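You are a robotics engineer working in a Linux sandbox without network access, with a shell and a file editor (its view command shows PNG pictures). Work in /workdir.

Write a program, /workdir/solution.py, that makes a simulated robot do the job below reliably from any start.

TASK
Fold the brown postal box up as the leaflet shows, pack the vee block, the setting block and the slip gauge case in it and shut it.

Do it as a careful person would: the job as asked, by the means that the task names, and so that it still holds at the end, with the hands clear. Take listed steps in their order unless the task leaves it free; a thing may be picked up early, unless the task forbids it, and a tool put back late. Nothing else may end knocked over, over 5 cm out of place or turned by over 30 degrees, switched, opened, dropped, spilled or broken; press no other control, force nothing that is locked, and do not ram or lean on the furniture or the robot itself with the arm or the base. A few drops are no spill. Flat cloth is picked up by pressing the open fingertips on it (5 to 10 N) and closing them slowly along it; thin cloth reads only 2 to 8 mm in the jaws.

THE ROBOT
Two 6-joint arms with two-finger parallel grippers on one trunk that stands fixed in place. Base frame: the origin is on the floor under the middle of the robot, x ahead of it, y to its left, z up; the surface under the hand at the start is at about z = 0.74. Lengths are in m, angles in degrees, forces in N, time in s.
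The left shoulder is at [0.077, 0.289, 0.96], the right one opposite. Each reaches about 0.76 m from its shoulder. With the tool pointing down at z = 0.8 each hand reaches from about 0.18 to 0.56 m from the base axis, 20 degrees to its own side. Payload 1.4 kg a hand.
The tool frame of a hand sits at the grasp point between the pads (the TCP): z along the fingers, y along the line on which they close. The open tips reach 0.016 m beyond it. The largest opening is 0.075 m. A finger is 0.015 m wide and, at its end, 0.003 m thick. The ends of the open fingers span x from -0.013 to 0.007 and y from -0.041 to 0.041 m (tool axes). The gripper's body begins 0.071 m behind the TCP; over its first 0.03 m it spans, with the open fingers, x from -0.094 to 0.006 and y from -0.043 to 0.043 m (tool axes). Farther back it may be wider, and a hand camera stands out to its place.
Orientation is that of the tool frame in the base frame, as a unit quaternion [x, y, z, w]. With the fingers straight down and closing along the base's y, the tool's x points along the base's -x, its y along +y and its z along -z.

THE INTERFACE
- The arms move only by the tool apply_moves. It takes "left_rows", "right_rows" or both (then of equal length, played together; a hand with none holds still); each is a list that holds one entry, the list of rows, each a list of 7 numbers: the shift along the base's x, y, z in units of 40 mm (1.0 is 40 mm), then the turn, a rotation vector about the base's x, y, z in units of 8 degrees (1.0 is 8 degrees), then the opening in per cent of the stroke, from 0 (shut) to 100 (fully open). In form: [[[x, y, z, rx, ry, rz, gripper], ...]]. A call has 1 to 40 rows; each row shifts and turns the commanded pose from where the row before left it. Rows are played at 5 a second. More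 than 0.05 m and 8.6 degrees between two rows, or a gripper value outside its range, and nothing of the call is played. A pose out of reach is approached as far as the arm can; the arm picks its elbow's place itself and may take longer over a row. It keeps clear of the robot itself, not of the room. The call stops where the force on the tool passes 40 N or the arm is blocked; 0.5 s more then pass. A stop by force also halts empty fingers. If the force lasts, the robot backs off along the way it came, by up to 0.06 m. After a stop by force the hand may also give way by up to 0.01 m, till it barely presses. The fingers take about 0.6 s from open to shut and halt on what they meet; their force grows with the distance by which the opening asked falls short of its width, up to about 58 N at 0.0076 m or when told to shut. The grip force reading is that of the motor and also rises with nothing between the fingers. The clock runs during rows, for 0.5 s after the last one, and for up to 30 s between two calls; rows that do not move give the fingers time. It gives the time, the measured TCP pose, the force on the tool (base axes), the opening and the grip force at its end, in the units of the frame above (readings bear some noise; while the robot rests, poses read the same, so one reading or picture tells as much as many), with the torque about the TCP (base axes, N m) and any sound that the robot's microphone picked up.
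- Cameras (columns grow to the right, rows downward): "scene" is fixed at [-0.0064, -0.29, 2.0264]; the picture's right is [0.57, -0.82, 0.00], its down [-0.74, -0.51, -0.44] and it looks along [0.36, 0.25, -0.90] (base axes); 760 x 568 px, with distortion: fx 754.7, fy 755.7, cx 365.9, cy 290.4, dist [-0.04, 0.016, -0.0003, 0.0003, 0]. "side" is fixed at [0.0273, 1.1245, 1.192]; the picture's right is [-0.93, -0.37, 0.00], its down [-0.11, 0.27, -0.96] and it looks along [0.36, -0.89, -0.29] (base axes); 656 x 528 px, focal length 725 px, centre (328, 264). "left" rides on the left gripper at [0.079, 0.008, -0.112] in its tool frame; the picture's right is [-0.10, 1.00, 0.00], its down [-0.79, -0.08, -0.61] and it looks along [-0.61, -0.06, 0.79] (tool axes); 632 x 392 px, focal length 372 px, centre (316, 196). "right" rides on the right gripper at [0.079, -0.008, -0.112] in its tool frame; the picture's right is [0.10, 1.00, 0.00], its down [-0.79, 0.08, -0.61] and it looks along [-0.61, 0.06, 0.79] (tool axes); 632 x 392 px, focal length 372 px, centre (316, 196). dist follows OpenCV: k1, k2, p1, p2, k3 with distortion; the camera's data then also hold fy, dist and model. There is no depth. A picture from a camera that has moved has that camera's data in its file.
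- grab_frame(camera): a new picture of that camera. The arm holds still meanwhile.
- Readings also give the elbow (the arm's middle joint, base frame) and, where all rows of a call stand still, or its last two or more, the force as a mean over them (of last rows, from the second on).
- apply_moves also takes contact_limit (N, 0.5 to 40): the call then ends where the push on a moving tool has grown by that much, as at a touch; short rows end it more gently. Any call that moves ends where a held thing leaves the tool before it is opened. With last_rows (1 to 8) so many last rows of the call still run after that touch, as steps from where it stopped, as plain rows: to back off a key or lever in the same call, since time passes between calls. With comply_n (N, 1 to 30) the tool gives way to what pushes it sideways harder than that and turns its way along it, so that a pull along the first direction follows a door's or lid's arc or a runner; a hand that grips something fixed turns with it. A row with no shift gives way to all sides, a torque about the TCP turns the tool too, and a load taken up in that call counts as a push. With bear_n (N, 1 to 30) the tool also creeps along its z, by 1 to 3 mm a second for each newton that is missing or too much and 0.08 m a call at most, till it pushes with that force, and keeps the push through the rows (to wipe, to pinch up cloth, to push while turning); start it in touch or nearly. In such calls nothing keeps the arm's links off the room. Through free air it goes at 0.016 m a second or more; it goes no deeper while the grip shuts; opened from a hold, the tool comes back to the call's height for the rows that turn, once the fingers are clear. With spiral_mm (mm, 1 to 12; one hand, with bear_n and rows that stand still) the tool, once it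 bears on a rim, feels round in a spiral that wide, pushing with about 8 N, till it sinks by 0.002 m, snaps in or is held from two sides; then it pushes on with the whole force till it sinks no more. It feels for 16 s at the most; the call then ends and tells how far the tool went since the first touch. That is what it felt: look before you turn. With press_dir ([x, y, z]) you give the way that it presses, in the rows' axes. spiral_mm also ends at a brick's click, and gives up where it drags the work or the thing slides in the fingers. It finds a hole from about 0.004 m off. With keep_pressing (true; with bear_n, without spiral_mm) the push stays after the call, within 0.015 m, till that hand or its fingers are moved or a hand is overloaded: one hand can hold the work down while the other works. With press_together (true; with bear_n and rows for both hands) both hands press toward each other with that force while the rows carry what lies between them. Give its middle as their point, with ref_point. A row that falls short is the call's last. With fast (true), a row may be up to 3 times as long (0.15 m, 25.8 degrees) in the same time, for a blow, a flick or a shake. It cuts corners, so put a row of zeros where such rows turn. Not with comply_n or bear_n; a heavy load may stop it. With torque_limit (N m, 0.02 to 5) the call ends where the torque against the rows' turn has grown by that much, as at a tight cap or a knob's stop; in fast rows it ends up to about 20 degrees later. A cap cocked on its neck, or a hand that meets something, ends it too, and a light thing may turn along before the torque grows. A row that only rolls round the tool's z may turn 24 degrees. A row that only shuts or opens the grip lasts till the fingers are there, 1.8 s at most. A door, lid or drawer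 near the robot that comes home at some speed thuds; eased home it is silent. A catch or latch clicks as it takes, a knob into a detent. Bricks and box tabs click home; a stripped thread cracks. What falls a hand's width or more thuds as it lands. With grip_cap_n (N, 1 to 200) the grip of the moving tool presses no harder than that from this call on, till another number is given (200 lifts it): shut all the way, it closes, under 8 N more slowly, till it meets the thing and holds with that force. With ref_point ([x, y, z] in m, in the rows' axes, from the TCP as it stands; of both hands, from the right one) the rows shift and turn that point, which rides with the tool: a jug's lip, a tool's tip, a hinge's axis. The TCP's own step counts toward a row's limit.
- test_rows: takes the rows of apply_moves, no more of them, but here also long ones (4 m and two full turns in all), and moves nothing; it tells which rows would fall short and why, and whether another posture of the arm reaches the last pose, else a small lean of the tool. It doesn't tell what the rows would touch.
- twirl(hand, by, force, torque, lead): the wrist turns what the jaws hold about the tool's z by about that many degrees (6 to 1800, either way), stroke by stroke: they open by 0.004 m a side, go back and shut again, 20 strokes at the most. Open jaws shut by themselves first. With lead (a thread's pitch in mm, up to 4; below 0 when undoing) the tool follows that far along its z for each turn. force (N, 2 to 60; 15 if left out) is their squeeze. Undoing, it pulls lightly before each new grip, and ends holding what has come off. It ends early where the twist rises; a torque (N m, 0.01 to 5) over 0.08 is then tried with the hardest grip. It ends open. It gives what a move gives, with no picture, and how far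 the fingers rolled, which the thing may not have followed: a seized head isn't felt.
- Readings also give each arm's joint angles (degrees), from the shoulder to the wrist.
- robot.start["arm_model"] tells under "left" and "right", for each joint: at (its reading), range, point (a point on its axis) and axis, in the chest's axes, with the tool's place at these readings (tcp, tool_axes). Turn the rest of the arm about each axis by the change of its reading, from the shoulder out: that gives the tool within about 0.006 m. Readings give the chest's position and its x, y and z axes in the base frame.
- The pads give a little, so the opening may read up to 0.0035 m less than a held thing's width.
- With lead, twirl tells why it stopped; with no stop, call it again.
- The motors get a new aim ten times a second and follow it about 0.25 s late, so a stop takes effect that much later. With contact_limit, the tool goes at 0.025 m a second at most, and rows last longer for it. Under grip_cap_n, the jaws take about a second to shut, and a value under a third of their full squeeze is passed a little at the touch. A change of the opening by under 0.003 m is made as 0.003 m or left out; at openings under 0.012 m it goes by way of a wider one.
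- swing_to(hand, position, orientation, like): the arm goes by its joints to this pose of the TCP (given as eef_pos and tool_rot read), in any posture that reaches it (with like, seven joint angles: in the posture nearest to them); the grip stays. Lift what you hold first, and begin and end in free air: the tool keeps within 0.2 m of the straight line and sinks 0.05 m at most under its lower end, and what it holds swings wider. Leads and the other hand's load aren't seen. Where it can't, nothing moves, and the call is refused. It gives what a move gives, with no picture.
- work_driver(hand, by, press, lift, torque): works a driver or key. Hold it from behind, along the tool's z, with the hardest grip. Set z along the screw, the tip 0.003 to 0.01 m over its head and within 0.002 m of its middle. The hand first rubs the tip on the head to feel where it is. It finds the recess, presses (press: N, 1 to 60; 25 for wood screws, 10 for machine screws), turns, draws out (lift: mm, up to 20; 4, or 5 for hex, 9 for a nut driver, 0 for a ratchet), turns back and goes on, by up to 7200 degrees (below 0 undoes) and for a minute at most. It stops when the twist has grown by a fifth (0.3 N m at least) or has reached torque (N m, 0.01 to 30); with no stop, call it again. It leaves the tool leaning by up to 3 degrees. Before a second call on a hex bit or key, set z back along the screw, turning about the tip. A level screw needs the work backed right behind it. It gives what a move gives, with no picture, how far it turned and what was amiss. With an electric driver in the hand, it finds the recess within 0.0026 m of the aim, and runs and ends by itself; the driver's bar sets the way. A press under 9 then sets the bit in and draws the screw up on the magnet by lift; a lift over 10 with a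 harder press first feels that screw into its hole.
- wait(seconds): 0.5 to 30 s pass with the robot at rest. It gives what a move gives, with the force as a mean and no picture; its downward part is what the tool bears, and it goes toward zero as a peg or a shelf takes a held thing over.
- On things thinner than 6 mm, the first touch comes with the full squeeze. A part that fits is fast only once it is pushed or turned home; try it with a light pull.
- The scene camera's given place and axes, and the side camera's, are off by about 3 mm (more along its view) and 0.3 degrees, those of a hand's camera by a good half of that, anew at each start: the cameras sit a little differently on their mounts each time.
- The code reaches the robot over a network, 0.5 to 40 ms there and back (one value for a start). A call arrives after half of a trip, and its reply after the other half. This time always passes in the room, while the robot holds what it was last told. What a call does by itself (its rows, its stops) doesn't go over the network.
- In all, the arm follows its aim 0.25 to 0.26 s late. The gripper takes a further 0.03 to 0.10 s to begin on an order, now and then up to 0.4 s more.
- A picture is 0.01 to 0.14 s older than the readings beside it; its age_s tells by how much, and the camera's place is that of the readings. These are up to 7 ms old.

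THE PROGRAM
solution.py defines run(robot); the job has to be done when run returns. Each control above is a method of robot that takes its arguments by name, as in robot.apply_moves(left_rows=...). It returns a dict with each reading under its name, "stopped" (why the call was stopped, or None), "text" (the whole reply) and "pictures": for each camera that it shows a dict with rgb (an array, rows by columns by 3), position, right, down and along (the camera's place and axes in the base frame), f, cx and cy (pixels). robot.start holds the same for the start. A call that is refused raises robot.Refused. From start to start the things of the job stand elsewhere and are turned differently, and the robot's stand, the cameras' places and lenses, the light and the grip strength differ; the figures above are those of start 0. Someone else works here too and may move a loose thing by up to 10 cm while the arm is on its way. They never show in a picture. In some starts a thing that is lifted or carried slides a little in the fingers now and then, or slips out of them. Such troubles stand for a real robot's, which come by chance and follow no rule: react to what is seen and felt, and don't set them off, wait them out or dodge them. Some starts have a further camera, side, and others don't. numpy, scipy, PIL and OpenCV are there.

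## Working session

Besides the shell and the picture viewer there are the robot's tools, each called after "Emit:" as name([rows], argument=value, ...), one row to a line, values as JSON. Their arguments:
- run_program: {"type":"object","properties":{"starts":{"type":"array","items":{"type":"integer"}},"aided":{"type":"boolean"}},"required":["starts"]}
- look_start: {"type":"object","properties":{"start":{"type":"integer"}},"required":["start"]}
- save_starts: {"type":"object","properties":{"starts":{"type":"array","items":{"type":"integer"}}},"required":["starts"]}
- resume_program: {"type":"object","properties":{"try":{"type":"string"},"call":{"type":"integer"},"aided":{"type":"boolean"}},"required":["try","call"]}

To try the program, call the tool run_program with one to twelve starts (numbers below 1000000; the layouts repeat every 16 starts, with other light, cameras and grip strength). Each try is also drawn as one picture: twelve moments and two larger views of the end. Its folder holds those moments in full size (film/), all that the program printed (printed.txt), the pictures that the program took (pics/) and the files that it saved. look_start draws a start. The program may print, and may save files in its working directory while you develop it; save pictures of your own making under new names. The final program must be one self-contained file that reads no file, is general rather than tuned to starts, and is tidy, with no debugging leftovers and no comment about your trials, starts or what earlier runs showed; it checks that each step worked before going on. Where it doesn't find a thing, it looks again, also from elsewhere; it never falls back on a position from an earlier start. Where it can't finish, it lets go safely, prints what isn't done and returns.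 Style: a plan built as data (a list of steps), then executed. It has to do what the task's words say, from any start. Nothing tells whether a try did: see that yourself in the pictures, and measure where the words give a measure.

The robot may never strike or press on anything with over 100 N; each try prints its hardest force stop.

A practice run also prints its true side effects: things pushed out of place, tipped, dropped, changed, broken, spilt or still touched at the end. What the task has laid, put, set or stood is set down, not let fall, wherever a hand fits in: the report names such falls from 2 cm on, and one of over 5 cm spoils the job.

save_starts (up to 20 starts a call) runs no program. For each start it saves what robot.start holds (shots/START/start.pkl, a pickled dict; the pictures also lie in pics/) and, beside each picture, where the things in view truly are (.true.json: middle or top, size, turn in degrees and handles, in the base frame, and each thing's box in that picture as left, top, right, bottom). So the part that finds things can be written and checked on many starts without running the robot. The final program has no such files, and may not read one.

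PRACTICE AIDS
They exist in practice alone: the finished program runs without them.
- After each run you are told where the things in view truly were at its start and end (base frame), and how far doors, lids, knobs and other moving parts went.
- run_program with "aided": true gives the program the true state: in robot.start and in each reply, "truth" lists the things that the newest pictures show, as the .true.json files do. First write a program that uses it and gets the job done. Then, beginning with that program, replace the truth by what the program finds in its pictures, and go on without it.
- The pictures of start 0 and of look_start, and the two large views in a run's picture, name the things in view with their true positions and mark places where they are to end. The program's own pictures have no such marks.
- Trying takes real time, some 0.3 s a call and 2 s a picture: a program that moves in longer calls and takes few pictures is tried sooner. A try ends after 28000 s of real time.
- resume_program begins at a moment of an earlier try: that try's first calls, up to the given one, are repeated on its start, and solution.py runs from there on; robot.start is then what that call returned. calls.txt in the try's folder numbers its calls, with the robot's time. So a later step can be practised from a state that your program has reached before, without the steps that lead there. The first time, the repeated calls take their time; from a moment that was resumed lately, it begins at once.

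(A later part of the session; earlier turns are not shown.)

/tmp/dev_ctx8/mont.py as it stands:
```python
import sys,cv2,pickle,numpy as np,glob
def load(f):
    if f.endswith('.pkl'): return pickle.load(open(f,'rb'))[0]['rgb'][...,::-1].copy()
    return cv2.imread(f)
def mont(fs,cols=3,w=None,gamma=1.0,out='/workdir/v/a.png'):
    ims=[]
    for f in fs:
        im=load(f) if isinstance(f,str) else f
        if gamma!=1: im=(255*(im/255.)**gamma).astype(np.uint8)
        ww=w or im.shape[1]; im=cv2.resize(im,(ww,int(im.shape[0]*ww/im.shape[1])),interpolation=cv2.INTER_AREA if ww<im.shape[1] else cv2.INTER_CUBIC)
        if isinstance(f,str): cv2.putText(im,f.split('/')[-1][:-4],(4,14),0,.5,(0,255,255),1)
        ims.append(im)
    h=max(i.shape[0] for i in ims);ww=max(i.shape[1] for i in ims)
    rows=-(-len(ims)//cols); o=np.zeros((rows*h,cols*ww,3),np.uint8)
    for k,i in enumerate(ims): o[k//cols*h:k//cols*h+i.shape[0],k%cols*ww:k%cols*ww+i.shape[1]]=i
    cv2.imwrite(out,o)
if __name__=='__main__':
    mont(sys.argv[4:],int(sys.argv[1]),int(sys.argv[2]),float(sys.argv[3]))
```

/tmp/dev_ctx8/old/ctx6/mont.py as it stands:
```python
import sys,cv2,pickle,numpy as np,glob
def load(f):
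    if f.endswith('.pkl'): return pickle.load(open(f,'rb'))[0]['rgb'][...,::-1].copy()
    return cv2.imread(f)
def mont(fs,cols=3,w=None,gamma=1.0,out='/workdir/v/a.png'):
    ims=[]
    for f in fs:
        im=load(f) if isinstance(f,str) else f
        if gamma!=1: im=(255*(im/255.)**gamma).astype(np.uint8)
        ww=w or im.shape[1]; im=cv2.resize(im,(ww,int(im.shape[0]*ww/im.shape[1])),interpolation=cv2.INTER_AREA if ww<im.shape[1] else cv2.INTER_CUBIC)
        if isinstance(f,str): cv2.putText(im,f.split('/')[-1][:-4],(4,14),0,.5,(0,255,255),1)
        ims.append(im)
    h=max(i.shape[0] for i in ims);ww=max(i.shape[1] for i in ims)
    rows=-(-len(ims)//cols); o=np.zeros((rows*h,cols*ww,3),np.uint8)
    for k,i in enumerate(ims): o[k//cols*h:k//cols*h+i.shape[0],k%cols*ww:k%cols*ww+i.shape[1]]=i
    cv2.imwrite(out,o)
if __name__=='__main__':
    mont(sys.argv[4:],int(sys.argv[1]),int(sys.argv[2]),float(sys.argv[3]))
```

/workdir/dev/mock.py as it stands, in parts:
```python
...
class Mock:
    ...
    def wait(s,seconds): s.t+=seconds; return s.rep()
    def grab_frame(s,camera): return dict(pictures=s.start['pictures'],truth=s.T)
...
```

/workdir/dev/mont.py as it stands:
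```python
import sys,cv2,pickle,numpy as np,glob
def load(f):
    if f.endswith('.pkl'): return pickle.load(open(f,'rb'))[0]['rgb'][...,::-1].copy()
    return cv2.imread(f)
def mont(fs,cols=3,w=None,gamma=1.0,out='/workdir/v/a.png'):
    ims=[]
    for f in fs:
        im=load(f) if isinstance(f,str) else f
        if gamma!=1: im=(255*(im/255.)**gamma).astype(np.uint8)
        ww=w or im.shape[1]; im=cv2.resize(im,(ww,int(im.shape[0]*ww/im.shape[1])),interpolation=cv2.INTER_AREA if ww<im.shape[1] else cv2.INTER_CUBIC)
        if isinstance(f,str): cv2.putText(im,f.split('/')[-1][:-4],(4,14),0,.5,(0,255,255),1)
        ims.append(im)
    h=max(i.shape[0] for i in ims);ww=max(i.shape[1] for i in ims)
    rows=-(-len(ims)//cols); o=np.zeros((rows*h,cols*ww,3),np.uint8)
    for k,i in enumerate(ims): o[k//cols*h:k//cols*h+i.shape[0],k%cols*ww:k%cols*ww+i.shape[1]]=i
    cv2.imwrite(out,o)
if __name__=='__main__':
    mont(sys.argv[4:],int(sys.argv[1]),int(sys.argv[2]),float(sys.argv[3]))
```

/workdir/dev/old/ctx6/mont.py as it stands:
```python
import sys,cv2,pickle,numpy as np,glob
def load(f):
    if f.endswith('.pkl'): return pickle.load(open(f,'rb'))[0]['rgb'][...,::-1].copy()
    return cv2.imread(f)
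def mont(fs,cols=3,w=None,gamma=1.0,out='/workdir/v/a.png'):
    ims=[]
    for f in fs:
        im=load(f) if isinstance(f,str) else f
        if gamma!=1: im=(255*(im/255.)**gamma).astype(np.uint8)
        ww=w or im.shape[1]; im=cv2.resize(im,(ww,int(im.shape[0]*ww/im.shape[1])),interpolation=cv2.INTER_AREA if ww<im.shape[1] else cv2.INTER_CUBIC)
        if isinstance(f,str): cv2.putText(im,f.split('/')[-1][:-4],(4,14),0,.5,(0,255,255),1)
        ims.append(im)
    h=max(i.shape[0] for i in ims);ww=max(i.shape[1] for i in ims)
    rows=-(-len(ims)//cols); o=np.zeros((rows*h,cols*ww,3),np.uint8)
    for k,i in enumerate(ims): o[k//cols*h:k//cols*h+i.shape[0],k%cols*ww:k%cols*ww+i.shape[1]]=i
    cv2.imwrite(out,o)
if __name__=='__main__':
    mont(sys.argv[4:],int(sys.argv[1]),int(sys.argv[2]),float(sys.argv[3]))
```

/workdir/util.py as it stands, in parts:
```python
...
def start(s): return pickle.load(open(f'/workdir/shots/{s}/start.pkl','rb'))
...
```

Emit:
run_program(starts=[108,109,110,111,112,113,114,115])

```text
start 108: the program ran to its end; ended at 1149 s after 495 calls; force stops 0; side effects: none; picture: runs/165_start108/film.png
truly, at the start (base frame, m): brown postal box middle [0.358, 0.067, 0.741], turned -76.0 degrees; vee block middle [0.475, -0.219, 0.752], turned 118.0 degrees; brown postal box inside top [0.36, 0.067, 0.743], turned -76.0 degrees; setting block middle [0.633, -0.103, 0.75], turned 36.0 degrees; slip gauge case middle [0.507, -0.126, 0.751], turned 161.0 degrees; brown postal box left side middle [0.333, 0.164, 0.741], turned to 0.0 degrees (shut 90.0, open 0.0); brown postal box left front ear middle [0.245, 0.141, 0.741], turned to 0.0 degrees (shut 90.0, open 0.0); brown postal box front wall middle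 [0.27, 0.044, 0.741], turned to -0.0 degrees (shut 90.0, open 0.0); brown postal box wall top middle [0.249, 0.039, 0.741], turned to -0.0 degrees (shut 90.0, open 0.0); brown postal box inner wall middle [0.227, 0.033, 0.741], turned to 0.0 degrees (shut 90.0, open 0.0); brown postal box left back ear middle [0.421, 0.186, 0.741], turned to 0.0 degrees (shut 90.0, open 0.0); brown postal box back wall middle [0.446, 0.089, 0.741], turned to -0.0 degrees (shut 90.0, open 0.0); brown postal box right front ear middle [0.295, -0.053, 0.741], turned to 0.0 degrees (shut 90.0, open 0.0); brown postal box right side middle [0.383, -0.031, 0.741], turned to 0.0 degrees (shut 90.0, open 0.0); brown postal box right back ear middle [0.471, -0.008, 0.741], turned to 0.0 degrees (shut 90.0, open 0.0); brown postal box left lid wing middle [0.509, 0.2, 0.741], turned to 0.0 degrees (shut 90.0, open 0.0)
truly, at the end (base frame, m): brown postal box middle [0.396, 0.072, 0.741], turned -13.0 degrees; vee block middle [0.427, 0.034, 0.755], turned 78.0 degrees; brown postal box inside top [0.396, 0.073, 0.743], turned -13.0 degrees; setting block middle [0.361, 0.051, 0.753], turned -13.0 degrees; slip gauge case middle [0.406, 0.105, 0.754], turned 167.0 degrees; brown postal box left back ear middle [0.354, 0.152, 0.759], turned to 89.4 degrees (shut 90.0, open 0.0); brown postal box back wall middle [0.412, 0.142, 0.761], turned to 86.9 degrees (shut 90.0, open 0.0); brown postal box left lid wing middle [0.323, 0.094, 0.762], turned to 93.8 degrees (shut 90.0, open 0.0); brown postal box left side middle [0.317, 0.09, 0.761], turned to 92.0 degrees (shut 90.0, open 0.0); brown postal box wall top middle [0.38, 0.005, 0.779], turned to 89.8 degrees (shut 90.0, open 0.0); brown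 postal box right back ear middle [0.469, 0.125, 0.76], turned to 89.3 degrees (shut 90.0, open 0.0); brown postal box lid middle [0.397, 0.079, 0.777], turned to 95.5 degrees (shut 90.0, open 0.0); brown postal box front wall middle [0.38, 0.002, 0.761], turned to 89.2 degrees (shut 90.0, open 0.0); brown postal box left front ear middle [0.325, 0.018, 0.759], turned to 89.5 degrees (shut 90.0, open 0.0); brown postal box inner wall middle [0.381, 0.009, 0.761], turned to 89.2 degrees (shut 90.0, open 0.0); brown postal box lid flap middle [0.382, 0.013, 0.759], turned to 83.8 degrees (shut 90.0, open 0.0)
truly, parts that move: brown postal box left side turns from 90 (shut) to 0 (open) degrees: 0 at the start, 0 to 145.3 on the way, 92 at the end; brown postal box left front ear turns from 90 (shut) to 0 (open) degrees: 0 at the start, -39.7 to 90 on the way, 89.5 at the end; brown postal box front wall turns from 90 (shut) to 0 (open) degrees: -0 at the start, -0 to 90.7 on the way, 89.2 at the end; brown postal box wall top turns from 90 (shut) to 0 (open) degrees: -0 at the start, -0 to 98 on the way, 89.8 at the end; brown postal box inner wall turns from 90 (shut) to 0 (open) degrees: 0 at the start, 0 to 112.7 on the way, 89.2 at the end; brown postal box left back ear turns from 90 (shut) to 0 (open) degrees: 0 at the start, -26 to 89.4 on the way, 89.4 at the end; brown postal box back wall turns from 90 (shut) to 0 (open) degrees: -0 at the start, -0.2 to 90.7 on the way, 86.9 at the end; brown postal box right front ear turns from 90 (shut) to 0 (open) degrees: 0 at the start, -54.7 to 90.1 on the way, 89.5 at the end

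start 109: the program ran to its end; ended at 1130 s after 492 calls; force stops 1, the hardest at 40 N; side effects: none; picture: runs/165_start109/film.png
truly, at the start (base frame, m): brown postal box middle [0.387, 0.067, 0.741], turned -58.0 degrees; vee block middle [0.435, -0.087, 0.752], turned -70.0 degrees; brown postal box inside top [0.389, 0.067, 0.743], turned -58.0 degrees; setting block middle [0.521, -0.191, 0.75], turned 27.0 degrees; slip gauge case middle [0.309, -0.175, 0.751], turned -102.0 degrees; brown postal box left front ear middle [0.257, 0.103, 0.741], turned to 0.0 degrees (shut 90.0, open 0.0); brown postal box wall top middle [0.291, 0.007, 0.741], turned to 0.0 degrees (shut 90.0, open 0.0); brown postal box front wall middle [0.31, 0.019, 0.741], turned to -0.0 degrees (shut 90.0, open 0.0); brown postal box inner wall middle [0.273, -0.005, 0.741], turned to 0.0 degrees (shut 90.0, open 0.0); brown postal box left side middle [0.334, 0.152, 0.741], turned to 0.0 degrees (shut 90.0, open 0.0); brown postal box right front ear middle [0.363, -0.067, 0.741], turned to 0.0 degrees (shut 90.0, open 0.0); brown postal box right side middle [0.441, -0.019, 0.741], turned to 0.0 degrees (shut 90.0, open 0.0); brown postal box left back ear middle [0.411, 0.199, 0.741], turned to 0.0 degrees (shut 90.0, open 0.0); brown postal box back wall middle [0.465, 0.114, 0.741], turned to -0.0 degrees (shut 90.0, open 0.0); brown postal box right back ear middle [0.517, 0.029, 0.741], turned to 0.0 degrees (shut 90.0, open 0.0); brown postal box left lid wing middle [0.491, 0.238, 0.741], turned to 0.0 degrees (shut 90.0, open 0.0)
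truly, at the end (base frame, m): brown postal box middle [0.398, 0.073, 0.741], turned -14.0 degrees; vee block middle [0.432, 0.038, 0.755], turned -101.0 degrees; brown postal box inside top [0.398, 0.074, 0.743], turned -14.0 degrees; setting block middle [0.362, 0.052, 0.753], turned -14.0 degrees; slip gauge case middle [0.401, 0.115, 0.754], turned -14.0 degrees; brown postal box left back ear middle [0.356, 0.153, 0.759], turned to 89.4 degrees (shut 90.0, open 0.0); brown postal box back wall middle [0.415, 0.143, 0.761], turned to 87.5 degrees (shut 90.0, open 0.0); brown postal box left lid wing middle [0.324, 0.095, 0.762], turned to 89.1 degrees (shut 90.0, open 0.0); brown postal box left side middle [0.319, 0.092, 0.761], turned to 92.0 degrees (shut 90.0, open 0.0); brown postal box wall top middle [0.381, 0.006, 0.779], turned to 90.5 degrees (shut 90.0, open 0.0); brown postal box right back ear middle [0.472, 0.125, 0.76], turned to 89.3 degrees (shut 90.0, open 0.0); brown postal box lid middle [0.399, 0.079, 0.776], turned to 95.4 degrees (shut 90.0, open 0.0); brown postal box front wall middle [0.381, 0.003, 0.761], turned to 89.2 degrees (shut 90.0, open 0.0); brown postal box left front ear middle [0.326, 0.02, 0.759], turned to 89.5 degrees (shut 90.0, open 0.0); brown postal box inner wall middle [0.382, 0.01, 0.761], turned to 88.5 degrees (shut 90.0, open 0.0); brown postal box right front ear middle [0.438, -0.008, 0.76], turned to 89.5 degrees (shut 90.0, open 0.0)
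truly, parts that move: brown postal box left front ear turns from 90 (shut) to 0 (open) degrees: 0 at the start, -73.1 to 93.3 on the way, 89.5 at the end; brown postal box wall top turns from 90 (shut) to 0 (open) degrees: 0 at the start, 0 to 98.3 on the way, 90.5 at the end; brown postal box front wall turns from 90 (shut) to 0 (open) degrees: -0 at the start, -0 to 90.8 on the way, 89.2 at the end; brown postal box inner wall turns from 90 (shut) to 0 (open) degrees: 0 at the start, 0 to 112.4 on the way, 88.5 at the end; brown postal box left side turns from 90 (shut) to 0 (open) degrees: 0 at the start, 0 to 158.5 on the way, 92 at the end; brown postal box right front ear turns from 90 (shut) to 0 (open) degrees: 0 at the start, -44.1 to 93.2 on the way, 89.5 at the end; brown postal box right side turns from 90 (shut) to 0 (open) degrees: 0 at the start, 0 to 152.4 on the way, 89.9 at the end; brown postal box left back ear turns from 90 (shut) to 0 (open) degrees: 0 at the start, -74.5 to 89.4 on the way, 89.4 at the end
crease the side-: stopped in row 17 (left hand): the force on the tool passed its limit at 40 N (the readings are from after the stop); the commanded pose is now the measured one
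roll the inner wall over: the right hand fell short

start 110: the program ran to its end; ended at 1200 s after 515 calls; force stops 0; side effects: none; picture: runs/165_start110/film.png
truly, at the start (base frame, m): brown postal box middle [0.39, 0.076, 0.741], turned -26.0 degrees; vee block middle [0.65, -0.035, 0.752], turned -4.0 degrees; brown postal box inside top [0.391, 0.077, 0.743], turned -26.0 degrees; setting block middle [0.526, -0.017, 0.75], turned -84.0 degrees; slip gauge case middle [0.524, -0.2, 0.751], turned -46.0 degrees; brown postal box inner wall middle [0.331, -0.046, 0.741], turned to 0.0 degrees (shut 90.0, open 0.0); brown postal box left side middle [0.299, 0.12, 0.741], turned to 0.0 degrees (shut 90.0, open 0.0); brown postal box left front ear middle [0.259, 0.038, 0.741], turned to 0.0 degrees (shut 90.0, open 0.0); brown postal box wall top middle [0.34, -0.026, 0.741], turned to 0.0 degrees (shut 90.0, open 0.0); brown postal box front wall middle [0.35, -0.006, 0.741], turned to -0.0 degrees (shut 90.0, open 0.0); brown postal box left back ear middle [0.339, 0.201, 0.741], turned to 0.0 degrees (shut 90.0, open 0.0); brown postal box right front ear middle [0.44, -0.051, 0.741], turned to 0.0 degrees (shut 90.0, open 0.0); brown postal box back wall middle [0.43, 0.157, 0.741], turned to -0.0 degrees (shut 90.0, open 0.0); brown postal box left lid wing middle [0.387, 0.277, 0.741], turned to 0.0 degrees (shut 90.0, open 0.0); brown postal box right side middle [0.48, 0.032, 0.741], turned to 0.0 degrees (shut 90.0, open 0.0); brown postal box lid middle [0.467, 0.234, 0.741], turned to 0.0 degrees (shut 90.0, open 0.0)
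truly, at the end (base frame, m): brown postal box middle [0.392, 0.06, 0.741], turned -11.0 degrees; vee block middle [0.429, 0.031, 0.755], turned -11.0 degrees; brown postal box inside top [0.392, 0.061, 0.743], turned -11.0 degrees; setting block middle [0.353, 0.037, 0.753], turned 168.0 degrees; slip gauge case middle [0.402, 0.094, 0.754], turned -12.0 degrees; brown postal box left back ear middle [0.347, 0.138, 0.759], turned to 89.4 degrees (shut 90.0, open 0.0); brown postal box back wall middle [0.406, 0.131, 0.761], turned to 87.7 degrees (shut 90.0, open 0.0); brown postal box wall top middle [0.378, -0.008, 0.779], turned to 91.1 degrees (shut 90.0, open 0.0); brown postal box front wall middle [0.378, -0.011, 0.761], turned to 89.2 degrees (shut 90.0, open 0.0); brown postal box left front ear middle [0.322, 0.004, 0.76], turned to 89.5 degrees (shut 90.0, open 0.0); brown postal box left lid wing middle [0.318, 0.079, 0.762], turned to 94.3 degrees (shut 90.0, open 0.0); brown postal box inner wall middle [0.379, -0.004, 0.761], turned to 87.8 degrees (shut 90.0, open 0.0); brown postal box left side middle [0.313, 0.076, 0.761], turned to 91.8 degrees (shut 90.0, open 0.0); brown postal box lid flap middle [0.38, 0.0, 0.758], turned to 84.3 degrees (shut 90.0, open 0.0); brown postal box right front ear middle [0.435, -0.019, 0.759], turned to 89.5 degrees (shut 90.0, open 0.0); brown postal box lid middle [0.393, 0.066, 0.776], turned to 95.2 degrees (shut 90.0, open 0.0)
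truly, parts that move: brown postal box inner wall turns from 90 (shut) to 0 (open) degrees: 0 at the start, 0 to 111.3 on the way, 87.8 at the end; brown postal box left side turns from 90 (shut) to 0 (open) degrees: 0 at the start, -0.6 to 147.8 on the way, 91.8 at the end; brown postal box left front ear turns from 90 (shut) to 0 (open) degrees: 0 at the start, -39.6 to 91.5 on the way, 89.5 at the end; brown postal box wall top turns from 90 (shut) to 0 (open) degrees: 0 at the start, 0 to 97.9 on the way, 91.1 at the end; brown postal box front wall turns from 90 (shut) to 0 (open) degrees: -0 at the start, -0.1 to 90.7 on the way, 89.2 at the end; brown postal box left back ear turns from 90 (shut) to 0 (open) degrees: 0 at the start, -35.6 to 89.4 on the way, 89.4 at the end; brown postal box right front ear turns from 90 (shut) to 0 (open) degrees: 0 at the start, -47.1 to 109.2 on the way, 89.5 at the end; brown postal box back wall turns from 90 (shut) to 0 (open) degrees: -0 at the start, -0.2 to 90.6 on the way, 87.7 at the end

start 111: the program ran to its end; ended at 1185 s after 522 calls; force stops 0; side effects: none; picture: runs/165_start111/film.png
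truly, at the start (base frame, m): brown postal box middle [0.428, 0.008, 0.741], turned -45.0 degrees; vee block middle [0.608, -0.138, 0.752], turned -61.0 degrees; brown postal box inside top [0.429, 0.009, 0.743], turned -45.0 degrees; setting block middle [0.703, -0.279, 0.75], turned 60.0 degrees; slip gauge case middle [0.664, -0.053, 0.751], turned 60.0 degrees; brown postal box left front ear middle [0.292, 0.015, 0.741], turned to 0.0 degrees (shut 90.0, open 0.0); brown postal box left side middle [0.357, 0.08, 0.741], turned to 0.0 degrees (shut 90.0, open 0.0); brown postal box inner wall middle [0.332, -0.087, 0.741], turned to -0.0 degrees (shut 90.0, open 0.0); brown postal box front wall middle [0.364, -0.056, 0.741], turned to -0.0 degrees (shut 90.0, open 0.0); brown postal box wall top middle [0.348, -0.071, 0.741], turned to -0.0 degrees (shut 90.0, open 0.0); brown postal box right front ear middle [0.434, -0.128, 0.741], turned to 0.0 degrees (shut 90.0, open 0.0); brown postal box left back ear middle [0.422, 0.143, 0.741], turned to 0.0 degrees (shut 90.0, open 0.0); brown postal box back wall middle [0.493, 0.072, 0.741], turned to -0.0 degrees (shut 90.0, open 0.0); brown postal box right side middle [0.499, -0.063, 0.741], turned to 0.0 degrees (shut 90.0, open 0.0); brown postal box left lid wing middle [0.491, 0.199, 0.741], turned to 0.0 degrees (shut 90.0, open 0.0); brown postal box right back ear middle [0.563, 0.0, 0.741], turned to 0.0 degrees (shut 90.0, open 0.0)
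truly, at the end (base frame, m): brown postal box middle [0.437, 0.066, 0.741], turned -13.0 degrees; vee block middle [0.467, 0.033, 0.755], turned -102.0 degrees; brown postal box inside top [0.438, 0.068, 0.743], turned -13.0 degrees; setting block middle [0.402, 0.044, 0.753], turned -13.0 degrees; slip gauge case middle [0.45, 0.103, 0.754], turned -12.0 degrees; brown postal box left back ear middle [0.395, 0.146, 0.759], turned to 89.4 degrees (shut 90.0, open 0.0); brown postal box back wall middle [0.453, 0.137, 0.761], turned to 86.7 degrees (shut 90.0, open 0.0); brown postal box left lid wing middle [0.364, 0.088, 0.764], turned to 93.0 degrees (shut 90.0, open 0.0); brown postal box left side middle [0.358, 0.084, 0.761], turned to 92.0 degrees (shut 90.0, open 0.0); brown postal box wall top middle [0.422, 0.0, 0.779], turned to 90.6 degrees (shut 90.0, open 0.0); brown postal box left front ear middle [0.366, 0.012, 0.759], turned to 89.5 degrees (shut 90.0, open 0.0); brown postal box front wall middle [0.421, -0.004, 0.761], turned to 89.2 degrees (shut 90.0, open 0.0); brown postal box lid middle [0.439, 0.073, 0.778], turned to 94.0 degrees (shut 90.0, open 0.0); brown postal box inner wall middle [0.423, 0.003, 0.761], turned to 88.3 degrees (shut 90.0, open 0.0); brown postal box right back ear middle [0.511, 0.12, 0.76], turned to 89.2 degrees (shut 90.0, open 0.0); brown postal box lid flap middle [0.424, 0.008, 0.763], turned to 85.2 degrees (shut 90.0, open 0.0)
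truly, parts that move: brown postal box left front ear turns from 90 (shut) to 0 (open) degrees: 0 at the start, -40.2 to 89.9 on the way, 89.5 at the end; brown postal box left side turns from 90 (shut) to 0 (open) degrees: 0 at the start, 0 to 149.8 on the way, 92 at the end; brown postal box inner wall turns from 90 (shut) to 0 (open) degrees: -0 at the start, -0 to 110.5 on the way, 88.3 at the end; brown postal box front wall turns from 90 (shut) to 0 (open) degrees: -0 at the start, -0 to 90.7 on the way, 89.2 at the end; brown postal box wall top turns from 90 (shut) to 0 (open) degrees: -0 at the start, -0 to 97.8 on the way, 90.6 at the end; brown postal box right front ear turns from 90 (shut) to 0 (open) degrees: 0 at the start, -41.4 to 89.9 on the way, 89.5 at the end; brown postal box left back ear turns from 90 (shut) to 0 (open) degrees: 0 at the start, -41.8 to 90.1 on the way, 89.4 at the end; brown postal box back wall turns from 90 (shut) to 0 (open) degrees: -0 at the start, -0.1 to 90.7 on the way, 86.7 at the end

start 112: the program ran to its end; ended at 1168 s after 505 calls; force stops 0; side effects: none; picture: runs/165_start112/film.png
truly, at the start (base frame, m): brown postal box middle [0.37, 0.101, 0.741], turned 39.0 degrees; vee block middle [0.513, -0.14, 0.752], turned -109.0 degrees; brown postal box inside top [0.369, 0.102, 0.743], turned 39.0 degrees; setting block middle [0.63, -0.214, 0.75], turned -19.0 degrees; slip gauge case middle [0.442, -0.224, 0.751], turned 87.0 degrees; brown postal box left side middle [0.292, 0.038, 0.741], turned to 0.0 degrees (shut 90.0, open 0.0); brown postal box back wall middle [0.314, 0.171, 0.741], turned to -0.0 degrees (shut 90.0, open 0.0); brown postal box left back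 ear middle [0.236, 0.108, 0.741], turned to 0.0 degrees (shut 90.0, open 0.0); brown postal box front wall middle [0.427, 0.03, 0.741], turned to -0.0 degrees (shut 90.0, open 0.0); brown postal box left front ear middle [0.349, -0.034, 0.741], turned to 0.0 degrees (shut 90.0, open 0.0); brown postal box lid middle [0.26, 0.238, 0.741], turned to 0.0 degrees (shut 90.0, open 0.0); brown postal box right side middle [0.449, 0.163, 0.741], turned to 0.0 degrees (shut 90.0, open 0.0); brown postal box left lid wing middle [0.188, 0.183, 0.741], turned to 0.0 degrees (shut 90.0, open 0.0); brown postal box wall top middle [0.441, 0.012, 0.741], turned to 0.0 degrees (shut 90.0, open 0.0); brown postal box right back ear middle [0.393, 0.233, 0.741], turned to 0.0 degrees (shut 90.0, open 0.0); brown postal box inner wall middle [0.455, -0.005, 0.741], turned to 0.0 degrees (shut 90.0, open 0.0)
truly, at the end (base frame, m): brown postal box middle [0.399, 0.068, 0.741], turned -13.0 degrees; vee block middle [0.431, 0.037, 0.755], turned -103.0 degrees; brown postal box inside top [0.399, 0.07, 0.743], turned -13.0 degrees; setting block middle [0.36, 0.049, 0.753], turned -12.0 degrees; slip gauge case middle [0.405, 0.101, 0.754], turned -13.0 degrees; brown postal box left back ear middle [0.357, 0.149, 0.76], turned to 89.3 degrees (shut 90.0, open 0.0); brown postal box back wall middle [0.416, 0.139, 0.761], turned to 86.8 degrees (shut 90.0, open 0.0); brown postal box left lid wing middle [0.326, 0.091, 0.763], turned to 94.2 degrees (shut 90.0, open 0.0); brown postal box left side middle [0.32, 0.087, 0.761], turned to 91.7 degrees (shut 90.0, open 0.0); brown postal box wall top middle [0.383, 0.002, 0.779], turned to 90.1 degrees (shut 90.0, open 0.0); brown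 postal box right back ear middle [0.472, 0.121, 0.76], turned to 89.3 degrees (shut 90.0, open 0.0); brown postal box lid middle [0.401, 0.075, 0.777], turned to 94.9 degrees (shut 90.0, open 0.0); brown postal box front wall middle [0.382, -0.001, 0.761], turned to 89.2 degrees (shut 90.0, open 0.0); brown postal box left front ear middle [0.327, 0.015, 0.76], turned to 89.5 degrees (shut 90.0, open 0.0); brown postal box inner wall middle [0.384, 0.005, 0.761], turned to 88.8 degrees (shut 90.0, open 0.0); brown postal box lid flap middle [0.385, 0.01, 0.761], turned to 84.4 degrees (shut 90.0, open 0.0)
truly, parts that move: brown postal box left side turns from 90 (shut) to 0 (open) degrees: 0 at the start, -0.7 to 157.8 on the way, 91.7 at the end; brown postal box back wall turns from 90 (shut) to 0 (open) degrees: -0 at the start, -0.3 to 90.7 on the way, 86.8 at the end; brown postal box left back ear turns from 90 (shut) to 0 (open) degrees: 0 at the start, -68.9 to 89.3 on the way, 89.3 at the end; brown postal box front wall turns from 90 (shut) to 0 (open) degrees: -0 at the start, -0 to 90.7 on the way, 89.2 at the end; brown postal box left front ear turns from 90 (shut) to 0 (open) degrees: 0 at the start, -68.1 to 90 on the way, 89.5 at the end; brown postal box lid turns from 90 (shut) to 0 (open) degrees: 0 at the start, -0.7 to 94.9 on the way, 94.9 at the end; brown postal box right side turns from 90 (shut) to 0 (open) degrees: 0 at the start, 0 to 149.6 on the way, 91.7 at the end; brown postal box left lid wing turns from 90 (shut) to 0 (open) degrees: 0 at the start, 0 to 147.9 on the way, 94.2 at the end

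start 113: the program ran to its end; ended at 1158 s after 509 calls; force stops 0; side effects: none; picture: runs/165_start113/film.png
truly, at the start (base frame, m): brown postal box middle [0.343, 0.082, 0.741], turned 138.0 degrees; vee block middle [0.474, 0.008, 0.752], turned 50.0 degrees; brown postal box inside top [0.342, 0.08, 0.743], turned 138.0 degrees; setting block middle [0.447, -0.17, 0.75], turned 129.0 degrees; slip gauge case middle [0.571, -0.044, 0.751], turned 41.0 degrees; brown postal box left lid wing middle [0.291, -0.112, 0.741], turned to 0.0 degrees (shut 90.0, open 0.0); brown postal box left back ear middle [0.358, -0.052, 0.741], turned to 0.0 degrees (shut 90.0, open 0.0); brown postal box lid middle [0.225, -0.05, 0.741], turned to -0.0 degrees (shut 90.0, open 0.0); brown postal box lid flap middle [0.171, -0.11, 0.741], turned to -0.0 degrees (shut 90.0, open 0.0); brown postal box right back ear middle [0.208, 0.082, 0.741], turned to 0.0 degrees (shut 90.0, open 0.0); brown postal box right side middle [0.268, 0.149, 0.741], turned to 0.0 degrees (shut 90.0, open 0.0); brown postal box back wall middle [0.282, 0.014, 0.741], turned to -0.0 degrees (shut 90.0, open 0.0); brown postal box right lid wing middle [0.156, 0.009, 0.741], turned to 0.0 degrees (shut 90.0, open 0.0); brown postal box left side middle [0.418, 0.014, 0.741], turned to 0.0 degrees (shut 90.0, open 0.0); brown postal box right front ear middle [0.329, 0.217, 0.741], turned to 0.0 degrees (shut 90.0, open 0.0); brown postal box front wall middle [0.403, 0.149, 0.741], turned to -0.0 degrees (shut 90.0, open 0.0)
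truly, at the end (base frame, m): brown postal box middle [0.398, 0.071, 0.741], turned -13.0 degrees; vee block middle [0.43, 0.038, 0.755], turned -13.0 degrees; brown postal box inside top [0.399, 0.073, 0.743], turned -13.0 degrees; setting block middle [0.365, 0.052, 0.753], turned 167.0 degrees; slip gauge case middle [0.406, 0.106, 0.754], turned -13.0 degrees; brown postal box left back ear middle [0.357, 0.151, 0.759], turned to 89.4 degrees (shut 90.0, open 0.0); box leaflet middle [0.606, 0.417, 0.873], turned -43.0 degrees; brown postal box back wall middle [0.415, 0.142, 0.761], turned to 87.6 degrees (shut 90.0, open 0.0); brown postal box left lid wing middle [0.325, 0.093, 0.762], turned to 90.7 degrees (shut 90.0, open 0.0); brown postal box left side middle [0.32, 0.09, 0.761], turned to 92.0 degrees (shut 90.0, open 0.0); brown postal box right back ear middle [0.472, 0.124, 0.76], turned to 89.4 degrees (shut 90.0, open 0.0); brown postal box wall top middle [0.383, 0.004, 0.779], turned to 91.0 degrees (shut 90.0, open 0.0); brown postal box lid middle [0.4, 0.078, 0.776], turned to 95.3 degrees (shut 90.0, open 0.0); brown postal box front wall middle [0.382, 0.001, 0.761], turned to 89.2 degrees (shut 90.0, open 0.0); brown postal box left front ear middle [0.327, 0.018, 0.759], turned to 89.5 degrees (shut 90.0, open 0.0); brown postal box inner wall middle [0.383, 0.008, 0.761], turned to 87.9 degrees (shut 90.0, open 0.0)
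truly, parts that move: brown postal box left lid wing turns from 90 (shut) to 0 (open) degrees: 0 at the start, -0.1 to 131 on the way, 90.7 at the end; brown postal box left back ear turns from 90 (shut) to 0 (open) degrees: 0 at the start, -44 to 89.4 on the way, 89.4 at the end; brown postal box lid turns from 90 (shut) to 0 (open) degrees: -0 at the start, -0.8 to 95.3 on the way, 95.3 at the end; brown postal box lid flap turns from 90 (shut) to 0 (open) degrees: -0 at the start, -1.4 to 119.7 on the way, 84.2 at the end; brown postal box right back ear turns from 90 (shut) to 0 (open) degrees: 0 at the start, -49.7 to 89.4 on the way, 89.4 at the end; brown postal box right side turns from 90 (shut) to 0 (open) degrees: 0 at the start, 0 to 153 on the way, 91.6 at the end; brown postal box back wall turns from 90 (shut) to 0 (open) degrees: -0 at the start, -0.2 to 90.7 on the way, 87.6 at the end; brown postal box right lid wing turns from 90 (shut) to 0 (open) degrees: 0 at the start, 0 to 136.6 on the way, 92.1 at the end

start 114: the program ran to its end; ended at 1315 s after 617 calls; force stops 57, the hardest at 65 N; side effects: none; picture: runs/165_start114/film.png
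truly, at the start (base frame, m): brown postal box middle [0.536, 0.079, 0.741], turned 134.0 degrees; vee block middle [0.641, -0.195, 0.752], turned 4.0 degrees; brown postal box inside top [0.535, 0.078, 0.743], turned 134.0 degrees; setting block middle [0.576, -0.114, 0.75], turned 121.0 degrees; slip gauge case middle [0.718, -0.002, 0.751], turned 96.0 degrees; brown postal box lid flap middle [0.352, -0.101, 0.741], turned to -0.0 degrees (shut 90.0, open 0.0); brown postal box lid middle [0.41, -0.044, 0.741], turned to -0.0 degrees (shut 90.0, open 0.0); brown postal box right lid wing middle [0.345, 0.019, 0.741], turned to 0.0 degrees (shut 90.0, open 0.0); brown postal box left lid wing middle [0.472, -0.111, 0.741], turned to 0.0 degrees (shut 90.0, open 0.0); brown postal box right back ear middle [0.402, 0.088, 0.741], turned to 0.0 degrees (shut 90.0, open 0.0); brown postal box back wall middle [0.471, 0.015, 0.741], turned to -0.0 degrees (shut 90.0, open 0.0); brown postal box right side middle [0.466, 0.151, 0.741], turned to 0.0 degrees (shut 90.0, open 0.0); brown postal box left back ear middle [0.542, -0.056, 0.741], turned to 0.0 degrees (shut 90.0, open 0.0); brown postal box right front ear middle [0.532, 0.215, 0.741], turned to -0.0 degrees (shut 90.0, open 0.0); brown postal box left side middle [0.606, 0.007, 0.741], turned to 0.0 degrees (shut 90.0, open 0.0); brown postal box front wall middle [0.601, 0.142, 0.741], turned to -0.0 degrees (shut 90.0, open 0.0)
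truly, at the end (base frame, m): brown postal box middle [0.457, 0.067, 0.741], turned -13.0 degrees; vee block middle [0.487, 0.038, 0.755], turned -12.0 degrees; brown postal box inside top [0.458, 0.069, 0.743], turned -13.0 degrees; setting block middle [0.418, 0.047, 0.753], turned 166.0 degrees; slip gauge case middle [0.463, 0.106, 0.754], turned -12.0 degrees; brown postal box left back ear middle [0.415, 0.147, 0.76], turned to 89.3 degrees (shut 90.0, open 0.0); brown postal box back wall middle [0.474, 0.138, 0.761], turned to 86.9 degrees (shut 90.0, open 0.0); brown postal box left lid wing middle [0.384, 0.089, 0.762], turned to 93.2 degrees (shut 90.0, open 0.0); brown postal box left side middle [0.379, 0.086, 0.761], turned to 91.7 degrees (shut 90.0, open 0.0); brown postal box wall top middle [0.442, 0.0, 0.779], turned to 90.7 degrees (shut 90.0, open 0.0); brown postal box left front ear middle [0.386, 0.014, 0.76], turned to 89.5 degrees (shut 90.0, open 0.0); brown postal box front wall middle [0.441, -0.003, 0.761], turned to 89.2 degrees (shut 90.0, open 0.0); brown postal box lid middle [0.459, 0.074, 0.776], turned to 95.9 degrees (shut 90.0, open 0.0); brown postal box inner wall middle [0.443, 0.004, 0.761], turned to 88.2 degrees (shut 90.0, open 0.0); brown postal box right back ear middle [0.531, 0.12, 0.76], turned to 89.3 degrees (shut 90.0, open 0.0); brown postal box lid flap middle [0.444, 0.009, 0.758], turned to 83.4 degrees (shut 90.0, open 0.0)
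truly, parts that move: brown postal box lid flap turns from 90 (shut) to 0 (open) degrees: -0 at the start, -1.4 to 112 on the way, 83.4 at the end; brown postal box lid turns from 90 (shut) to 0 (open) degrees: -0 at the start, -0.9 to 95.9 on the way, 95.9 at the end; brown postal box right lid wing turns from 90 (shut) to 0 (open) degrees: 0 at the start, 0 to 144.6 on the way, 93.4 at the end; brown postal box left lid wing turns from 90 (shut) to 0 (open) degrees: 0 at the start, -0.1 to 145.7 on the way, 93.2 at the end; brown postal box right back ear turns from 90 (shut) to 0 (open) degrees: 0 at the start, -38.8 to 89.3 on the way, 89.3 at the end; brown postal box back wall turns from 90 (shut) to 0 (open) degrees: -0 at the start, -0.3 to 90.7 on the way, 86.9 at the end; brown postal box right side turns from 90 (shut) to 0 (open) degrees: 0 at the start, 0 to 147.8 on the way, 90.6 at the end; brown postal box left back ear turns from 90 (shut) to 0 (open) degrees: 0 at the start, -38.1 to 90.1 on the way, 89.3 at the end
he slip gauge case within reach: stopped in row 3 (right hand): the force on the tool passed its limit at 49 N (the readings are from after the stop); the commanded pose is now the measured one
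bring the slip gauge case within reach: stopped in row 3 (right hand): the force on the tool passed its limit at 54 N (the readings are from after the stop); the commanded pose is now the measured one
bring the slip gauge case within reach: stopped in row 3 (right hand): the force on the tool passed its limit at 58 N (the readings are from after the stop); the commanded pose is now the measured one
bring the slip gauge case within reach: stopped in row 3 (right hand): the force on the tool passed its limit at 51 N (the readings are from after the stop); the commanded pose is now the measured one
bring the slip gauge case within reach: stopped in row 3 (right hand): the force on the tool passed its limit at 56 N (the readings are from after the stop); the commanded pose is now the measured one
bend the back up: stopped in row 3 (right hand): the force on the tool passed its limit at 53 N (the readings are from after the stop); the commanded pose is now the measured one
raise the back and the lid: stopped in row 4 (right hand): the force on the tool passed its limit at 42 N (the readings are from after the stop); the commanded pose is now the measured one
raise the back and the lid: stopped in row 4 (right hand): the force on the tool passed its limit at 42 N (the readings are from after the stop); the commanded pose is now the measured one
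raise the back and the lid: stopped in row 4 (right hand): the force on the tool passed its limit at 48 N (the readings are from after the stop); the commanded pose is now the measured one
raise the back and the lid: stopped in row 6 (right hand): the force on the tool passed its limit at 44 N (the readings are from after the stop); the commanded pose is now the measured one
raise the back and the lid: stopped in row 5 (right hand): the force on the tool passed its limit at 43 N (the readings are from after the stop); the commanded pose is now the measured one
raise the back and the lid: stopped in row 4 (right hand): the force on the tool passed its limit at 42 N (the readings are from after the stop); the commanded pose is now the measured one
raise the back and the lid: stopped in row 6 (right hand): the force on the tool passed its limit at 41 N (the readings are from after the stop); the commanded pose is now the measured one

start 115: the program ran to its end; ended at 1125 s after 501 calls; force stops 0; side effects: none; picture: runs/165_start115/film.png
truly, at the start (base frame, m): brown postal box middle [0.397, 0.093, 0.741], turned -73.0 degrees; vee block middle [0.354, -0.113, 0.752], turned 177.0 degrees; brown postal box inside top [0.398, 0.093, 0.743], turned -73.0 degrees; setting block middle [0.438, -0.135, 0.75], turned -26.0 degrees; slip gauge case middle [0.566, -0.158, 0.751], turned -71.0 degrees; brown postal box left front ear middle [0.28, 0.162, 0.741], turned to -0.0 degrees (shut 90.0, open 0.0); brown postal box front wall middle [0.31, 0.066, 0.741], turned to -0.0 degrees (shut 90.0, open 0.0); brown postal box wall top middle [0.288, 0.06, 0.741], turned to -0.0 degrees (shut 90.0, open 0.0); brown postal box left side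 middle [0.368, 0.189, 0.741], turned to 0.0 degrees (shut 90.0, open 0.0); brown postal box inner wall middle [0.267, 0.054, 0.741], turned to -0.0 degrees (shut 90.0, open 0.0); brown postal box right front ear middle [0.338, -0.03, 0.741], turned to 0.0 degrees (shut 90.0, open 0.0); brown postal box left back ear middle [0.454, 0.215, 0.741], turned to 0.0 degrees (shut 90.0, open 0.0); brown postal box back wall middle [0.484, 0.119, 0.741], turned to -0.0 degrees (shut 90.0, open 0.0); brown postal box right side middle [0.426, -0.004, 0.741], turned to 0.0 degrees (shut 90.0, open 0.0); brown postal box right back ear middle [0.512, 0.022, 0.741], turned to 0.0 degrees (shut 90.0, open 0.0); brown postal box left lid wing middle [0.542, 0.231, 0.741], turned to 0.0 degrees (shut 90.0, open 0.0)
truly, at the end (base frame, m): brown postal box middle [0.439, 0.072, 0.741], turned -13.0 degrees; vee block middle [0.469, 0.044, 0.755], turned -103.0 degrees; brown postal box inside top [0.439, 0.074, 0.743], turned -13.0 degrees; setting block middle [0.404, 0.051, 0.753], turned -14.0 degrees; slip gauge case middle [0.451, 0.113, 0.754], turned -13.0 degrees; brown postal box left back ear middle [0.397, 0.152, 0.759], turned to 89.4 degrees (shut 90.0, open 0.0); brown postal box back wall middle [0.455, 0.142, 0.761], turned to 87.8 degrees (shut 90.0, open 0.0); brown postal box left lid wing middle [0.365, 0.094, 0.762], turned to 91.1 degrees (shut 90.0, open 0.0); brown postal box left side middle [0.36, 0.091, 0.761], turned to 92.0 degrees (shut 90.0, open 0.0); brown postal box wall top middle [0.423, 0.005, 0.779], turned to 90.6 degrees (shut 90.0, open 0.0); brown postal box lid middle [0.44, 0.078, 0.776], turned to 95.0 degrees (shut 90.0, open 0.0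); brown postal box left front ear middle [0.367, 0.019, 0.759], turned to 89.5 degrees (shut 90.0, open 0.0); brown postal box front wall middle [0.422, 0.002, 0.761], turned to 89.2 degrees (shut 90.0, open 0.0); brown postal box right back ear middle [0.513, 0.125, 0.76], turned to 89.3 degrees (shut 90.0, open 0.0); brown postal box inner wall middle [0.423, 0.009, 0.761], turned to 88.4 degrees (shut 90.0, open 0.0); brown postal box lid flap middle [0.424, 0.013, 0.758], turned to 84.5 degrees (shut 90.0, open 0.0)
truly, parts that move: brown postal box left front ear turns from 90 (shut) to 0 (open) degrees: -0 at the start, -35.2 to 90.8 on the way, 89.5 at the end; brown postal box front wall turns from 90 (shut) to 0 (open) degrees: -0 at the start, -0 to 90.7 on the way, 89.2 at the end; brown postal box wall top turns from 90 (shut) to 0 (open) degrees: -0 at the start, -0 to 97.7 on the way, 90.6 at the end; brown postal box left side turns from 90 (shut) to 0 (open) degrees: 0 at the start, 0 to 144.3 on the way, 92 at the end; brown postal box inner wall turns from 90 (shut) to 0 (open) degrees: -0 at the start, -0 to 112.7 on the way, 88.4 at the end; brown postal box right front ear turns from 90 (shut) to 0 (open) degrees: 0 at the start, -58.9 to 90 on the way, 89.5 at the end; brown postal box left back ear turns from 90 (shut) to 0 (open) degrees: 0 at the start, -23.3 to 89.4 on the way, 89.4 at the end; brown postal box back wall turns from 90 (shut) to 0 (open) degrees: -0 at the start, -0.2 to 90.7 on the way, 87.8 at the end
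```

```bash
cd /workdir
cut -c1-130 runs/165_start114/printed.txt | head -8; grep -n "stop" runs/165_start114/calls.txt | head -3 | cut -c1-250; head -3 runs/165_start114/calls.txt | cut -c1-300
```

```text
bring the slip gauge case within reach: stopped in row 17 (right hand): the force on the tool passed its limit at 51 N (the readin
bring the slip gauge case within reach: stopped in row 3 (right hand): the force on the tool passed its limit at 49 N (the reading
bring the slip gauge case within reach: stopped in row 3 (right hand): the force on the tool passed its limit at 49 N (the reading
bring the slip gauge case within reach: stopped in row 3 (right hand): the force on the tool passed its limit at 54 N (the reading
bring the slip gauge case within reach: stopped in row 3 (right hand): the force on the tool passed its limit at 58 N (the reading
bring the slip gauge case within reach: stopped in row 3 (right hand): the force on the tool passed its limit at 51 N (the reading
bring the slip gauge case within reach: stopped in row 3 (right hand): the force on the tool passed its limit at 56 N (the reading
bend the back up: stopped in row 3 (right hand): the force on the tool passed its limit at 53 N (the readings are from after the s
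1 2.2 s apply_moves
2 2.9 s swing_to
3 5.3 s apply_moves
```

View /workdir/runs/165_start114/film.png

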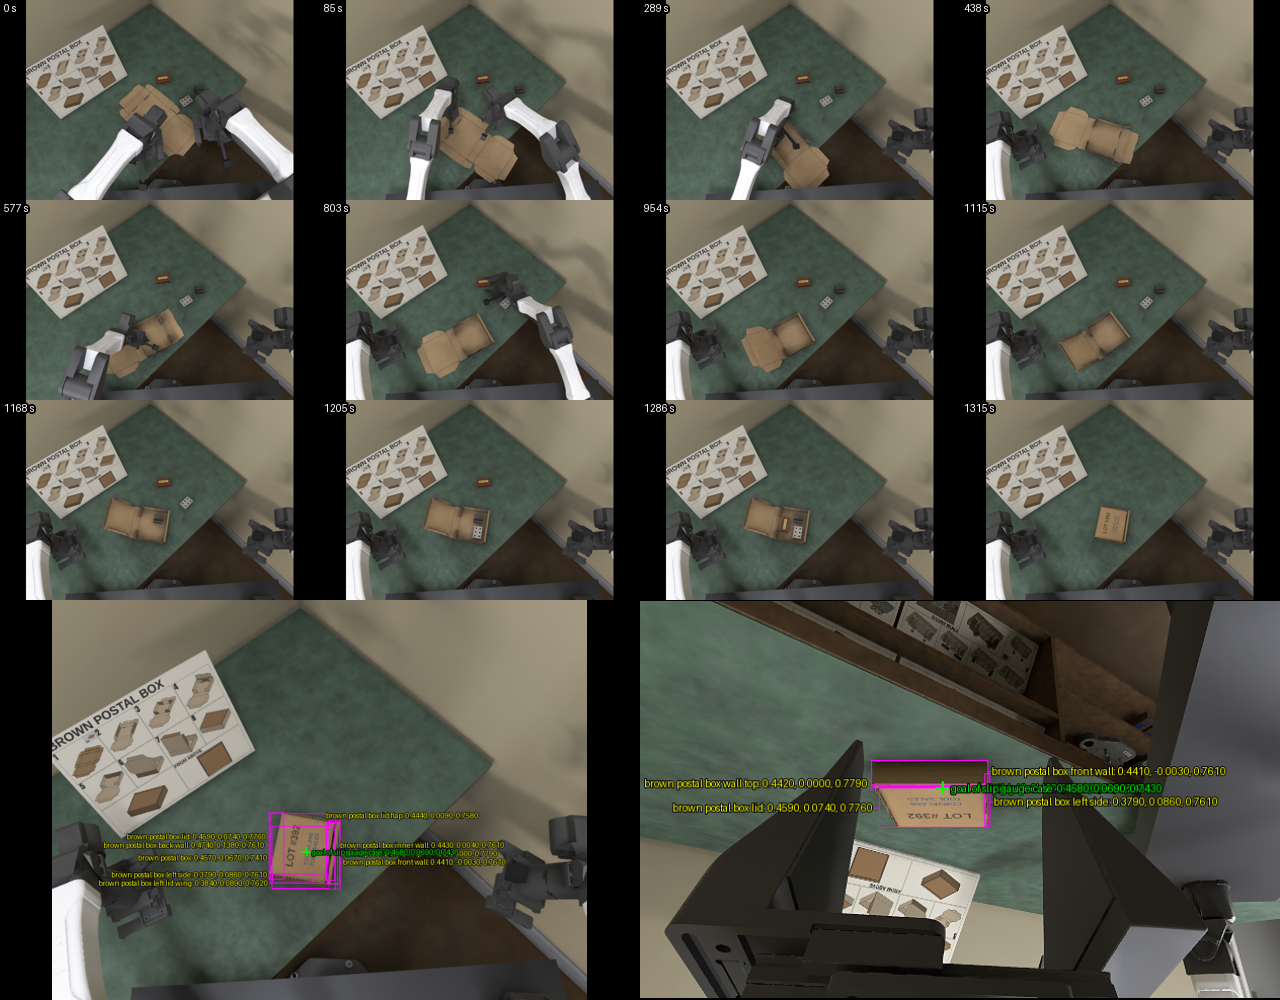

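```bash
cd /workdir && awk '$2>740 && $2<1010{printf "%s:%s%s ",$1,$2,substr($4,1,1)}' runs/165_start114/calls.txt; echo; ls runs/165_start114/pics | grep png | awk -F_ '$1>330 && $1<480' | tr '\n' ' '
```

```text
312:742.4a 313:743.4a 314:744.6a 315:745.3s 316:746.3a 317:747.4a 318:748.1s 319:749.2a 320:751.0a 321:752.1a 322:753.2a 323:754.0s 324:755.1a 325:756.3a 326:757.0s 327:758.1a 328:760.0a 329:761.0a 330:762.1a 331:762.9s 332:764.2a 333:765.3a 334:766.0s 335:767.4a 336:769.2a 337:770.3a 338:771.4a 339:772.1s 340:773.2a 341:774.3a 342:775.0s 343:776.2a 344:778.0a 345:779.1a 346:781.4a 347:782.7a 348:783.4s 349:784.6a 350:785.8a 351:786.5s 352:787.5a 353:789.4a 354:790.4a 355:791.5a 356:792.3s 357:793.3a 358:794.4a 359:795.1s 360:796.2a 361:798.0a 362:799.4a 363:801.7a 364:803.0a 365:803.8s 366:804.8a 367:808.3a 368:808.3g 369:811.6a 370:819.4a 371:822.3a 372:823.0s 373:824.1a 374:825.9a 375:827.0a 376:829.3a 377:830.7a 378:831.4s 379:832.4a 380:835.0a 381:836.9a 382:837.9a 383:840.2a 384:841.6a 385:842.3s 386:843.3a 387:846.1a 388:847.9a 389:848.9a 390:851.3a 391:852.6a 392:853.3s 393:854.4a 394:856.9a 395:859.0a 396:860.1a 397:862.5a 398:863.8a 399:864.5s 400:865.6a 401:868.7a 402:870.8a 403:871.8a 404:874.3a 405:875.6a 406:876.3s 407:877.4a 408:880.3a 409:882.4a 410:883.4a 411:885.8a 412:887.2a 413:887.9s 414:888.9a 415:891.5a 416:893.5a 417:894.9a 418:897.4a 419:898.7a 420:899.4s 421:900.9a 422:904.3a 423:906.8a 424:910.1a 425:911.0s 426:913.3a 427:914.6a 428:915.3s 429:915.3g 430:915.4g 431:915.4g 432:923.3a 433:925.6a 434:928.2a 435:928.2g 436:929.9a 437:930.9a 438:939.4a 439:945.7a 440:948.2a 441:950.6a 442:953.9a 443:953.9g 444:954.0g 445:954.0g 446:961.4a 447:963.7a 448:966.4a 449:966.4g 450:971.1a 451:972.6a 452:974.0a 453:982.7a 454:984.6a 455:986.8a 456:987.5s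 457:989.8a 458:993.1a 459:993.9s 460:993.9g 461:993.9g 462:993.9g 463:1000.3a 464:1002.6a 465:1005.1a 466:1005.1g 467:1008.5a 468:1009.6a 
331_right.png 337_scene.png 338_left.png 339_right.png 340_scene.png 341_scene.png 343_right.png 407_left.png 470_scene.png 471_left.png 472_right.png 476_left.png 
```

```bash
cd /workdir && awk '$2>690 && $2<745{printf "%s:%s%s ",$1,$2,substr($4,1,1)}' runs/165_start114/calls.txt; echo; cat > solution.py <<'EOF'
def run(robot):
    import numpy as np
    def show(r): print({k:r[k] for k in ('t','right_eef_pos','right_ft_force','right_joint angles','right_elbow','right_gripper_width') if k in r}, (r.get('stopped') or '')[:110])
    show(robot.start); print(robot.start['text'][:600])
    show(robot.wait(seconds=1))
    for c in ('scene','left','right'): robot.grab_frame(camera=c)
EOF
python3 dev/mont.py 3 500 0.7 runs/165_start114/pics/{341_scene,343_right,407_left}.png
```

```text
288:694.2a 289:697.3a 290:697.3g 291:697.3g 292:697.4g 293:699.1g 294:705.8a 295:705.8g 296:708.9a 297:709.8a 298:710.7a 299:718.6a 300:722.0a 301:722.0g 302:722.0g 303:722.0g 304:723.2g 305:723.9g 306:730.3a 307:730.3g 308:733.5a 309:734.4a 310:735.3a 311:739.8a 312:742.4a 313:743.4a 314:744.6a 
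```

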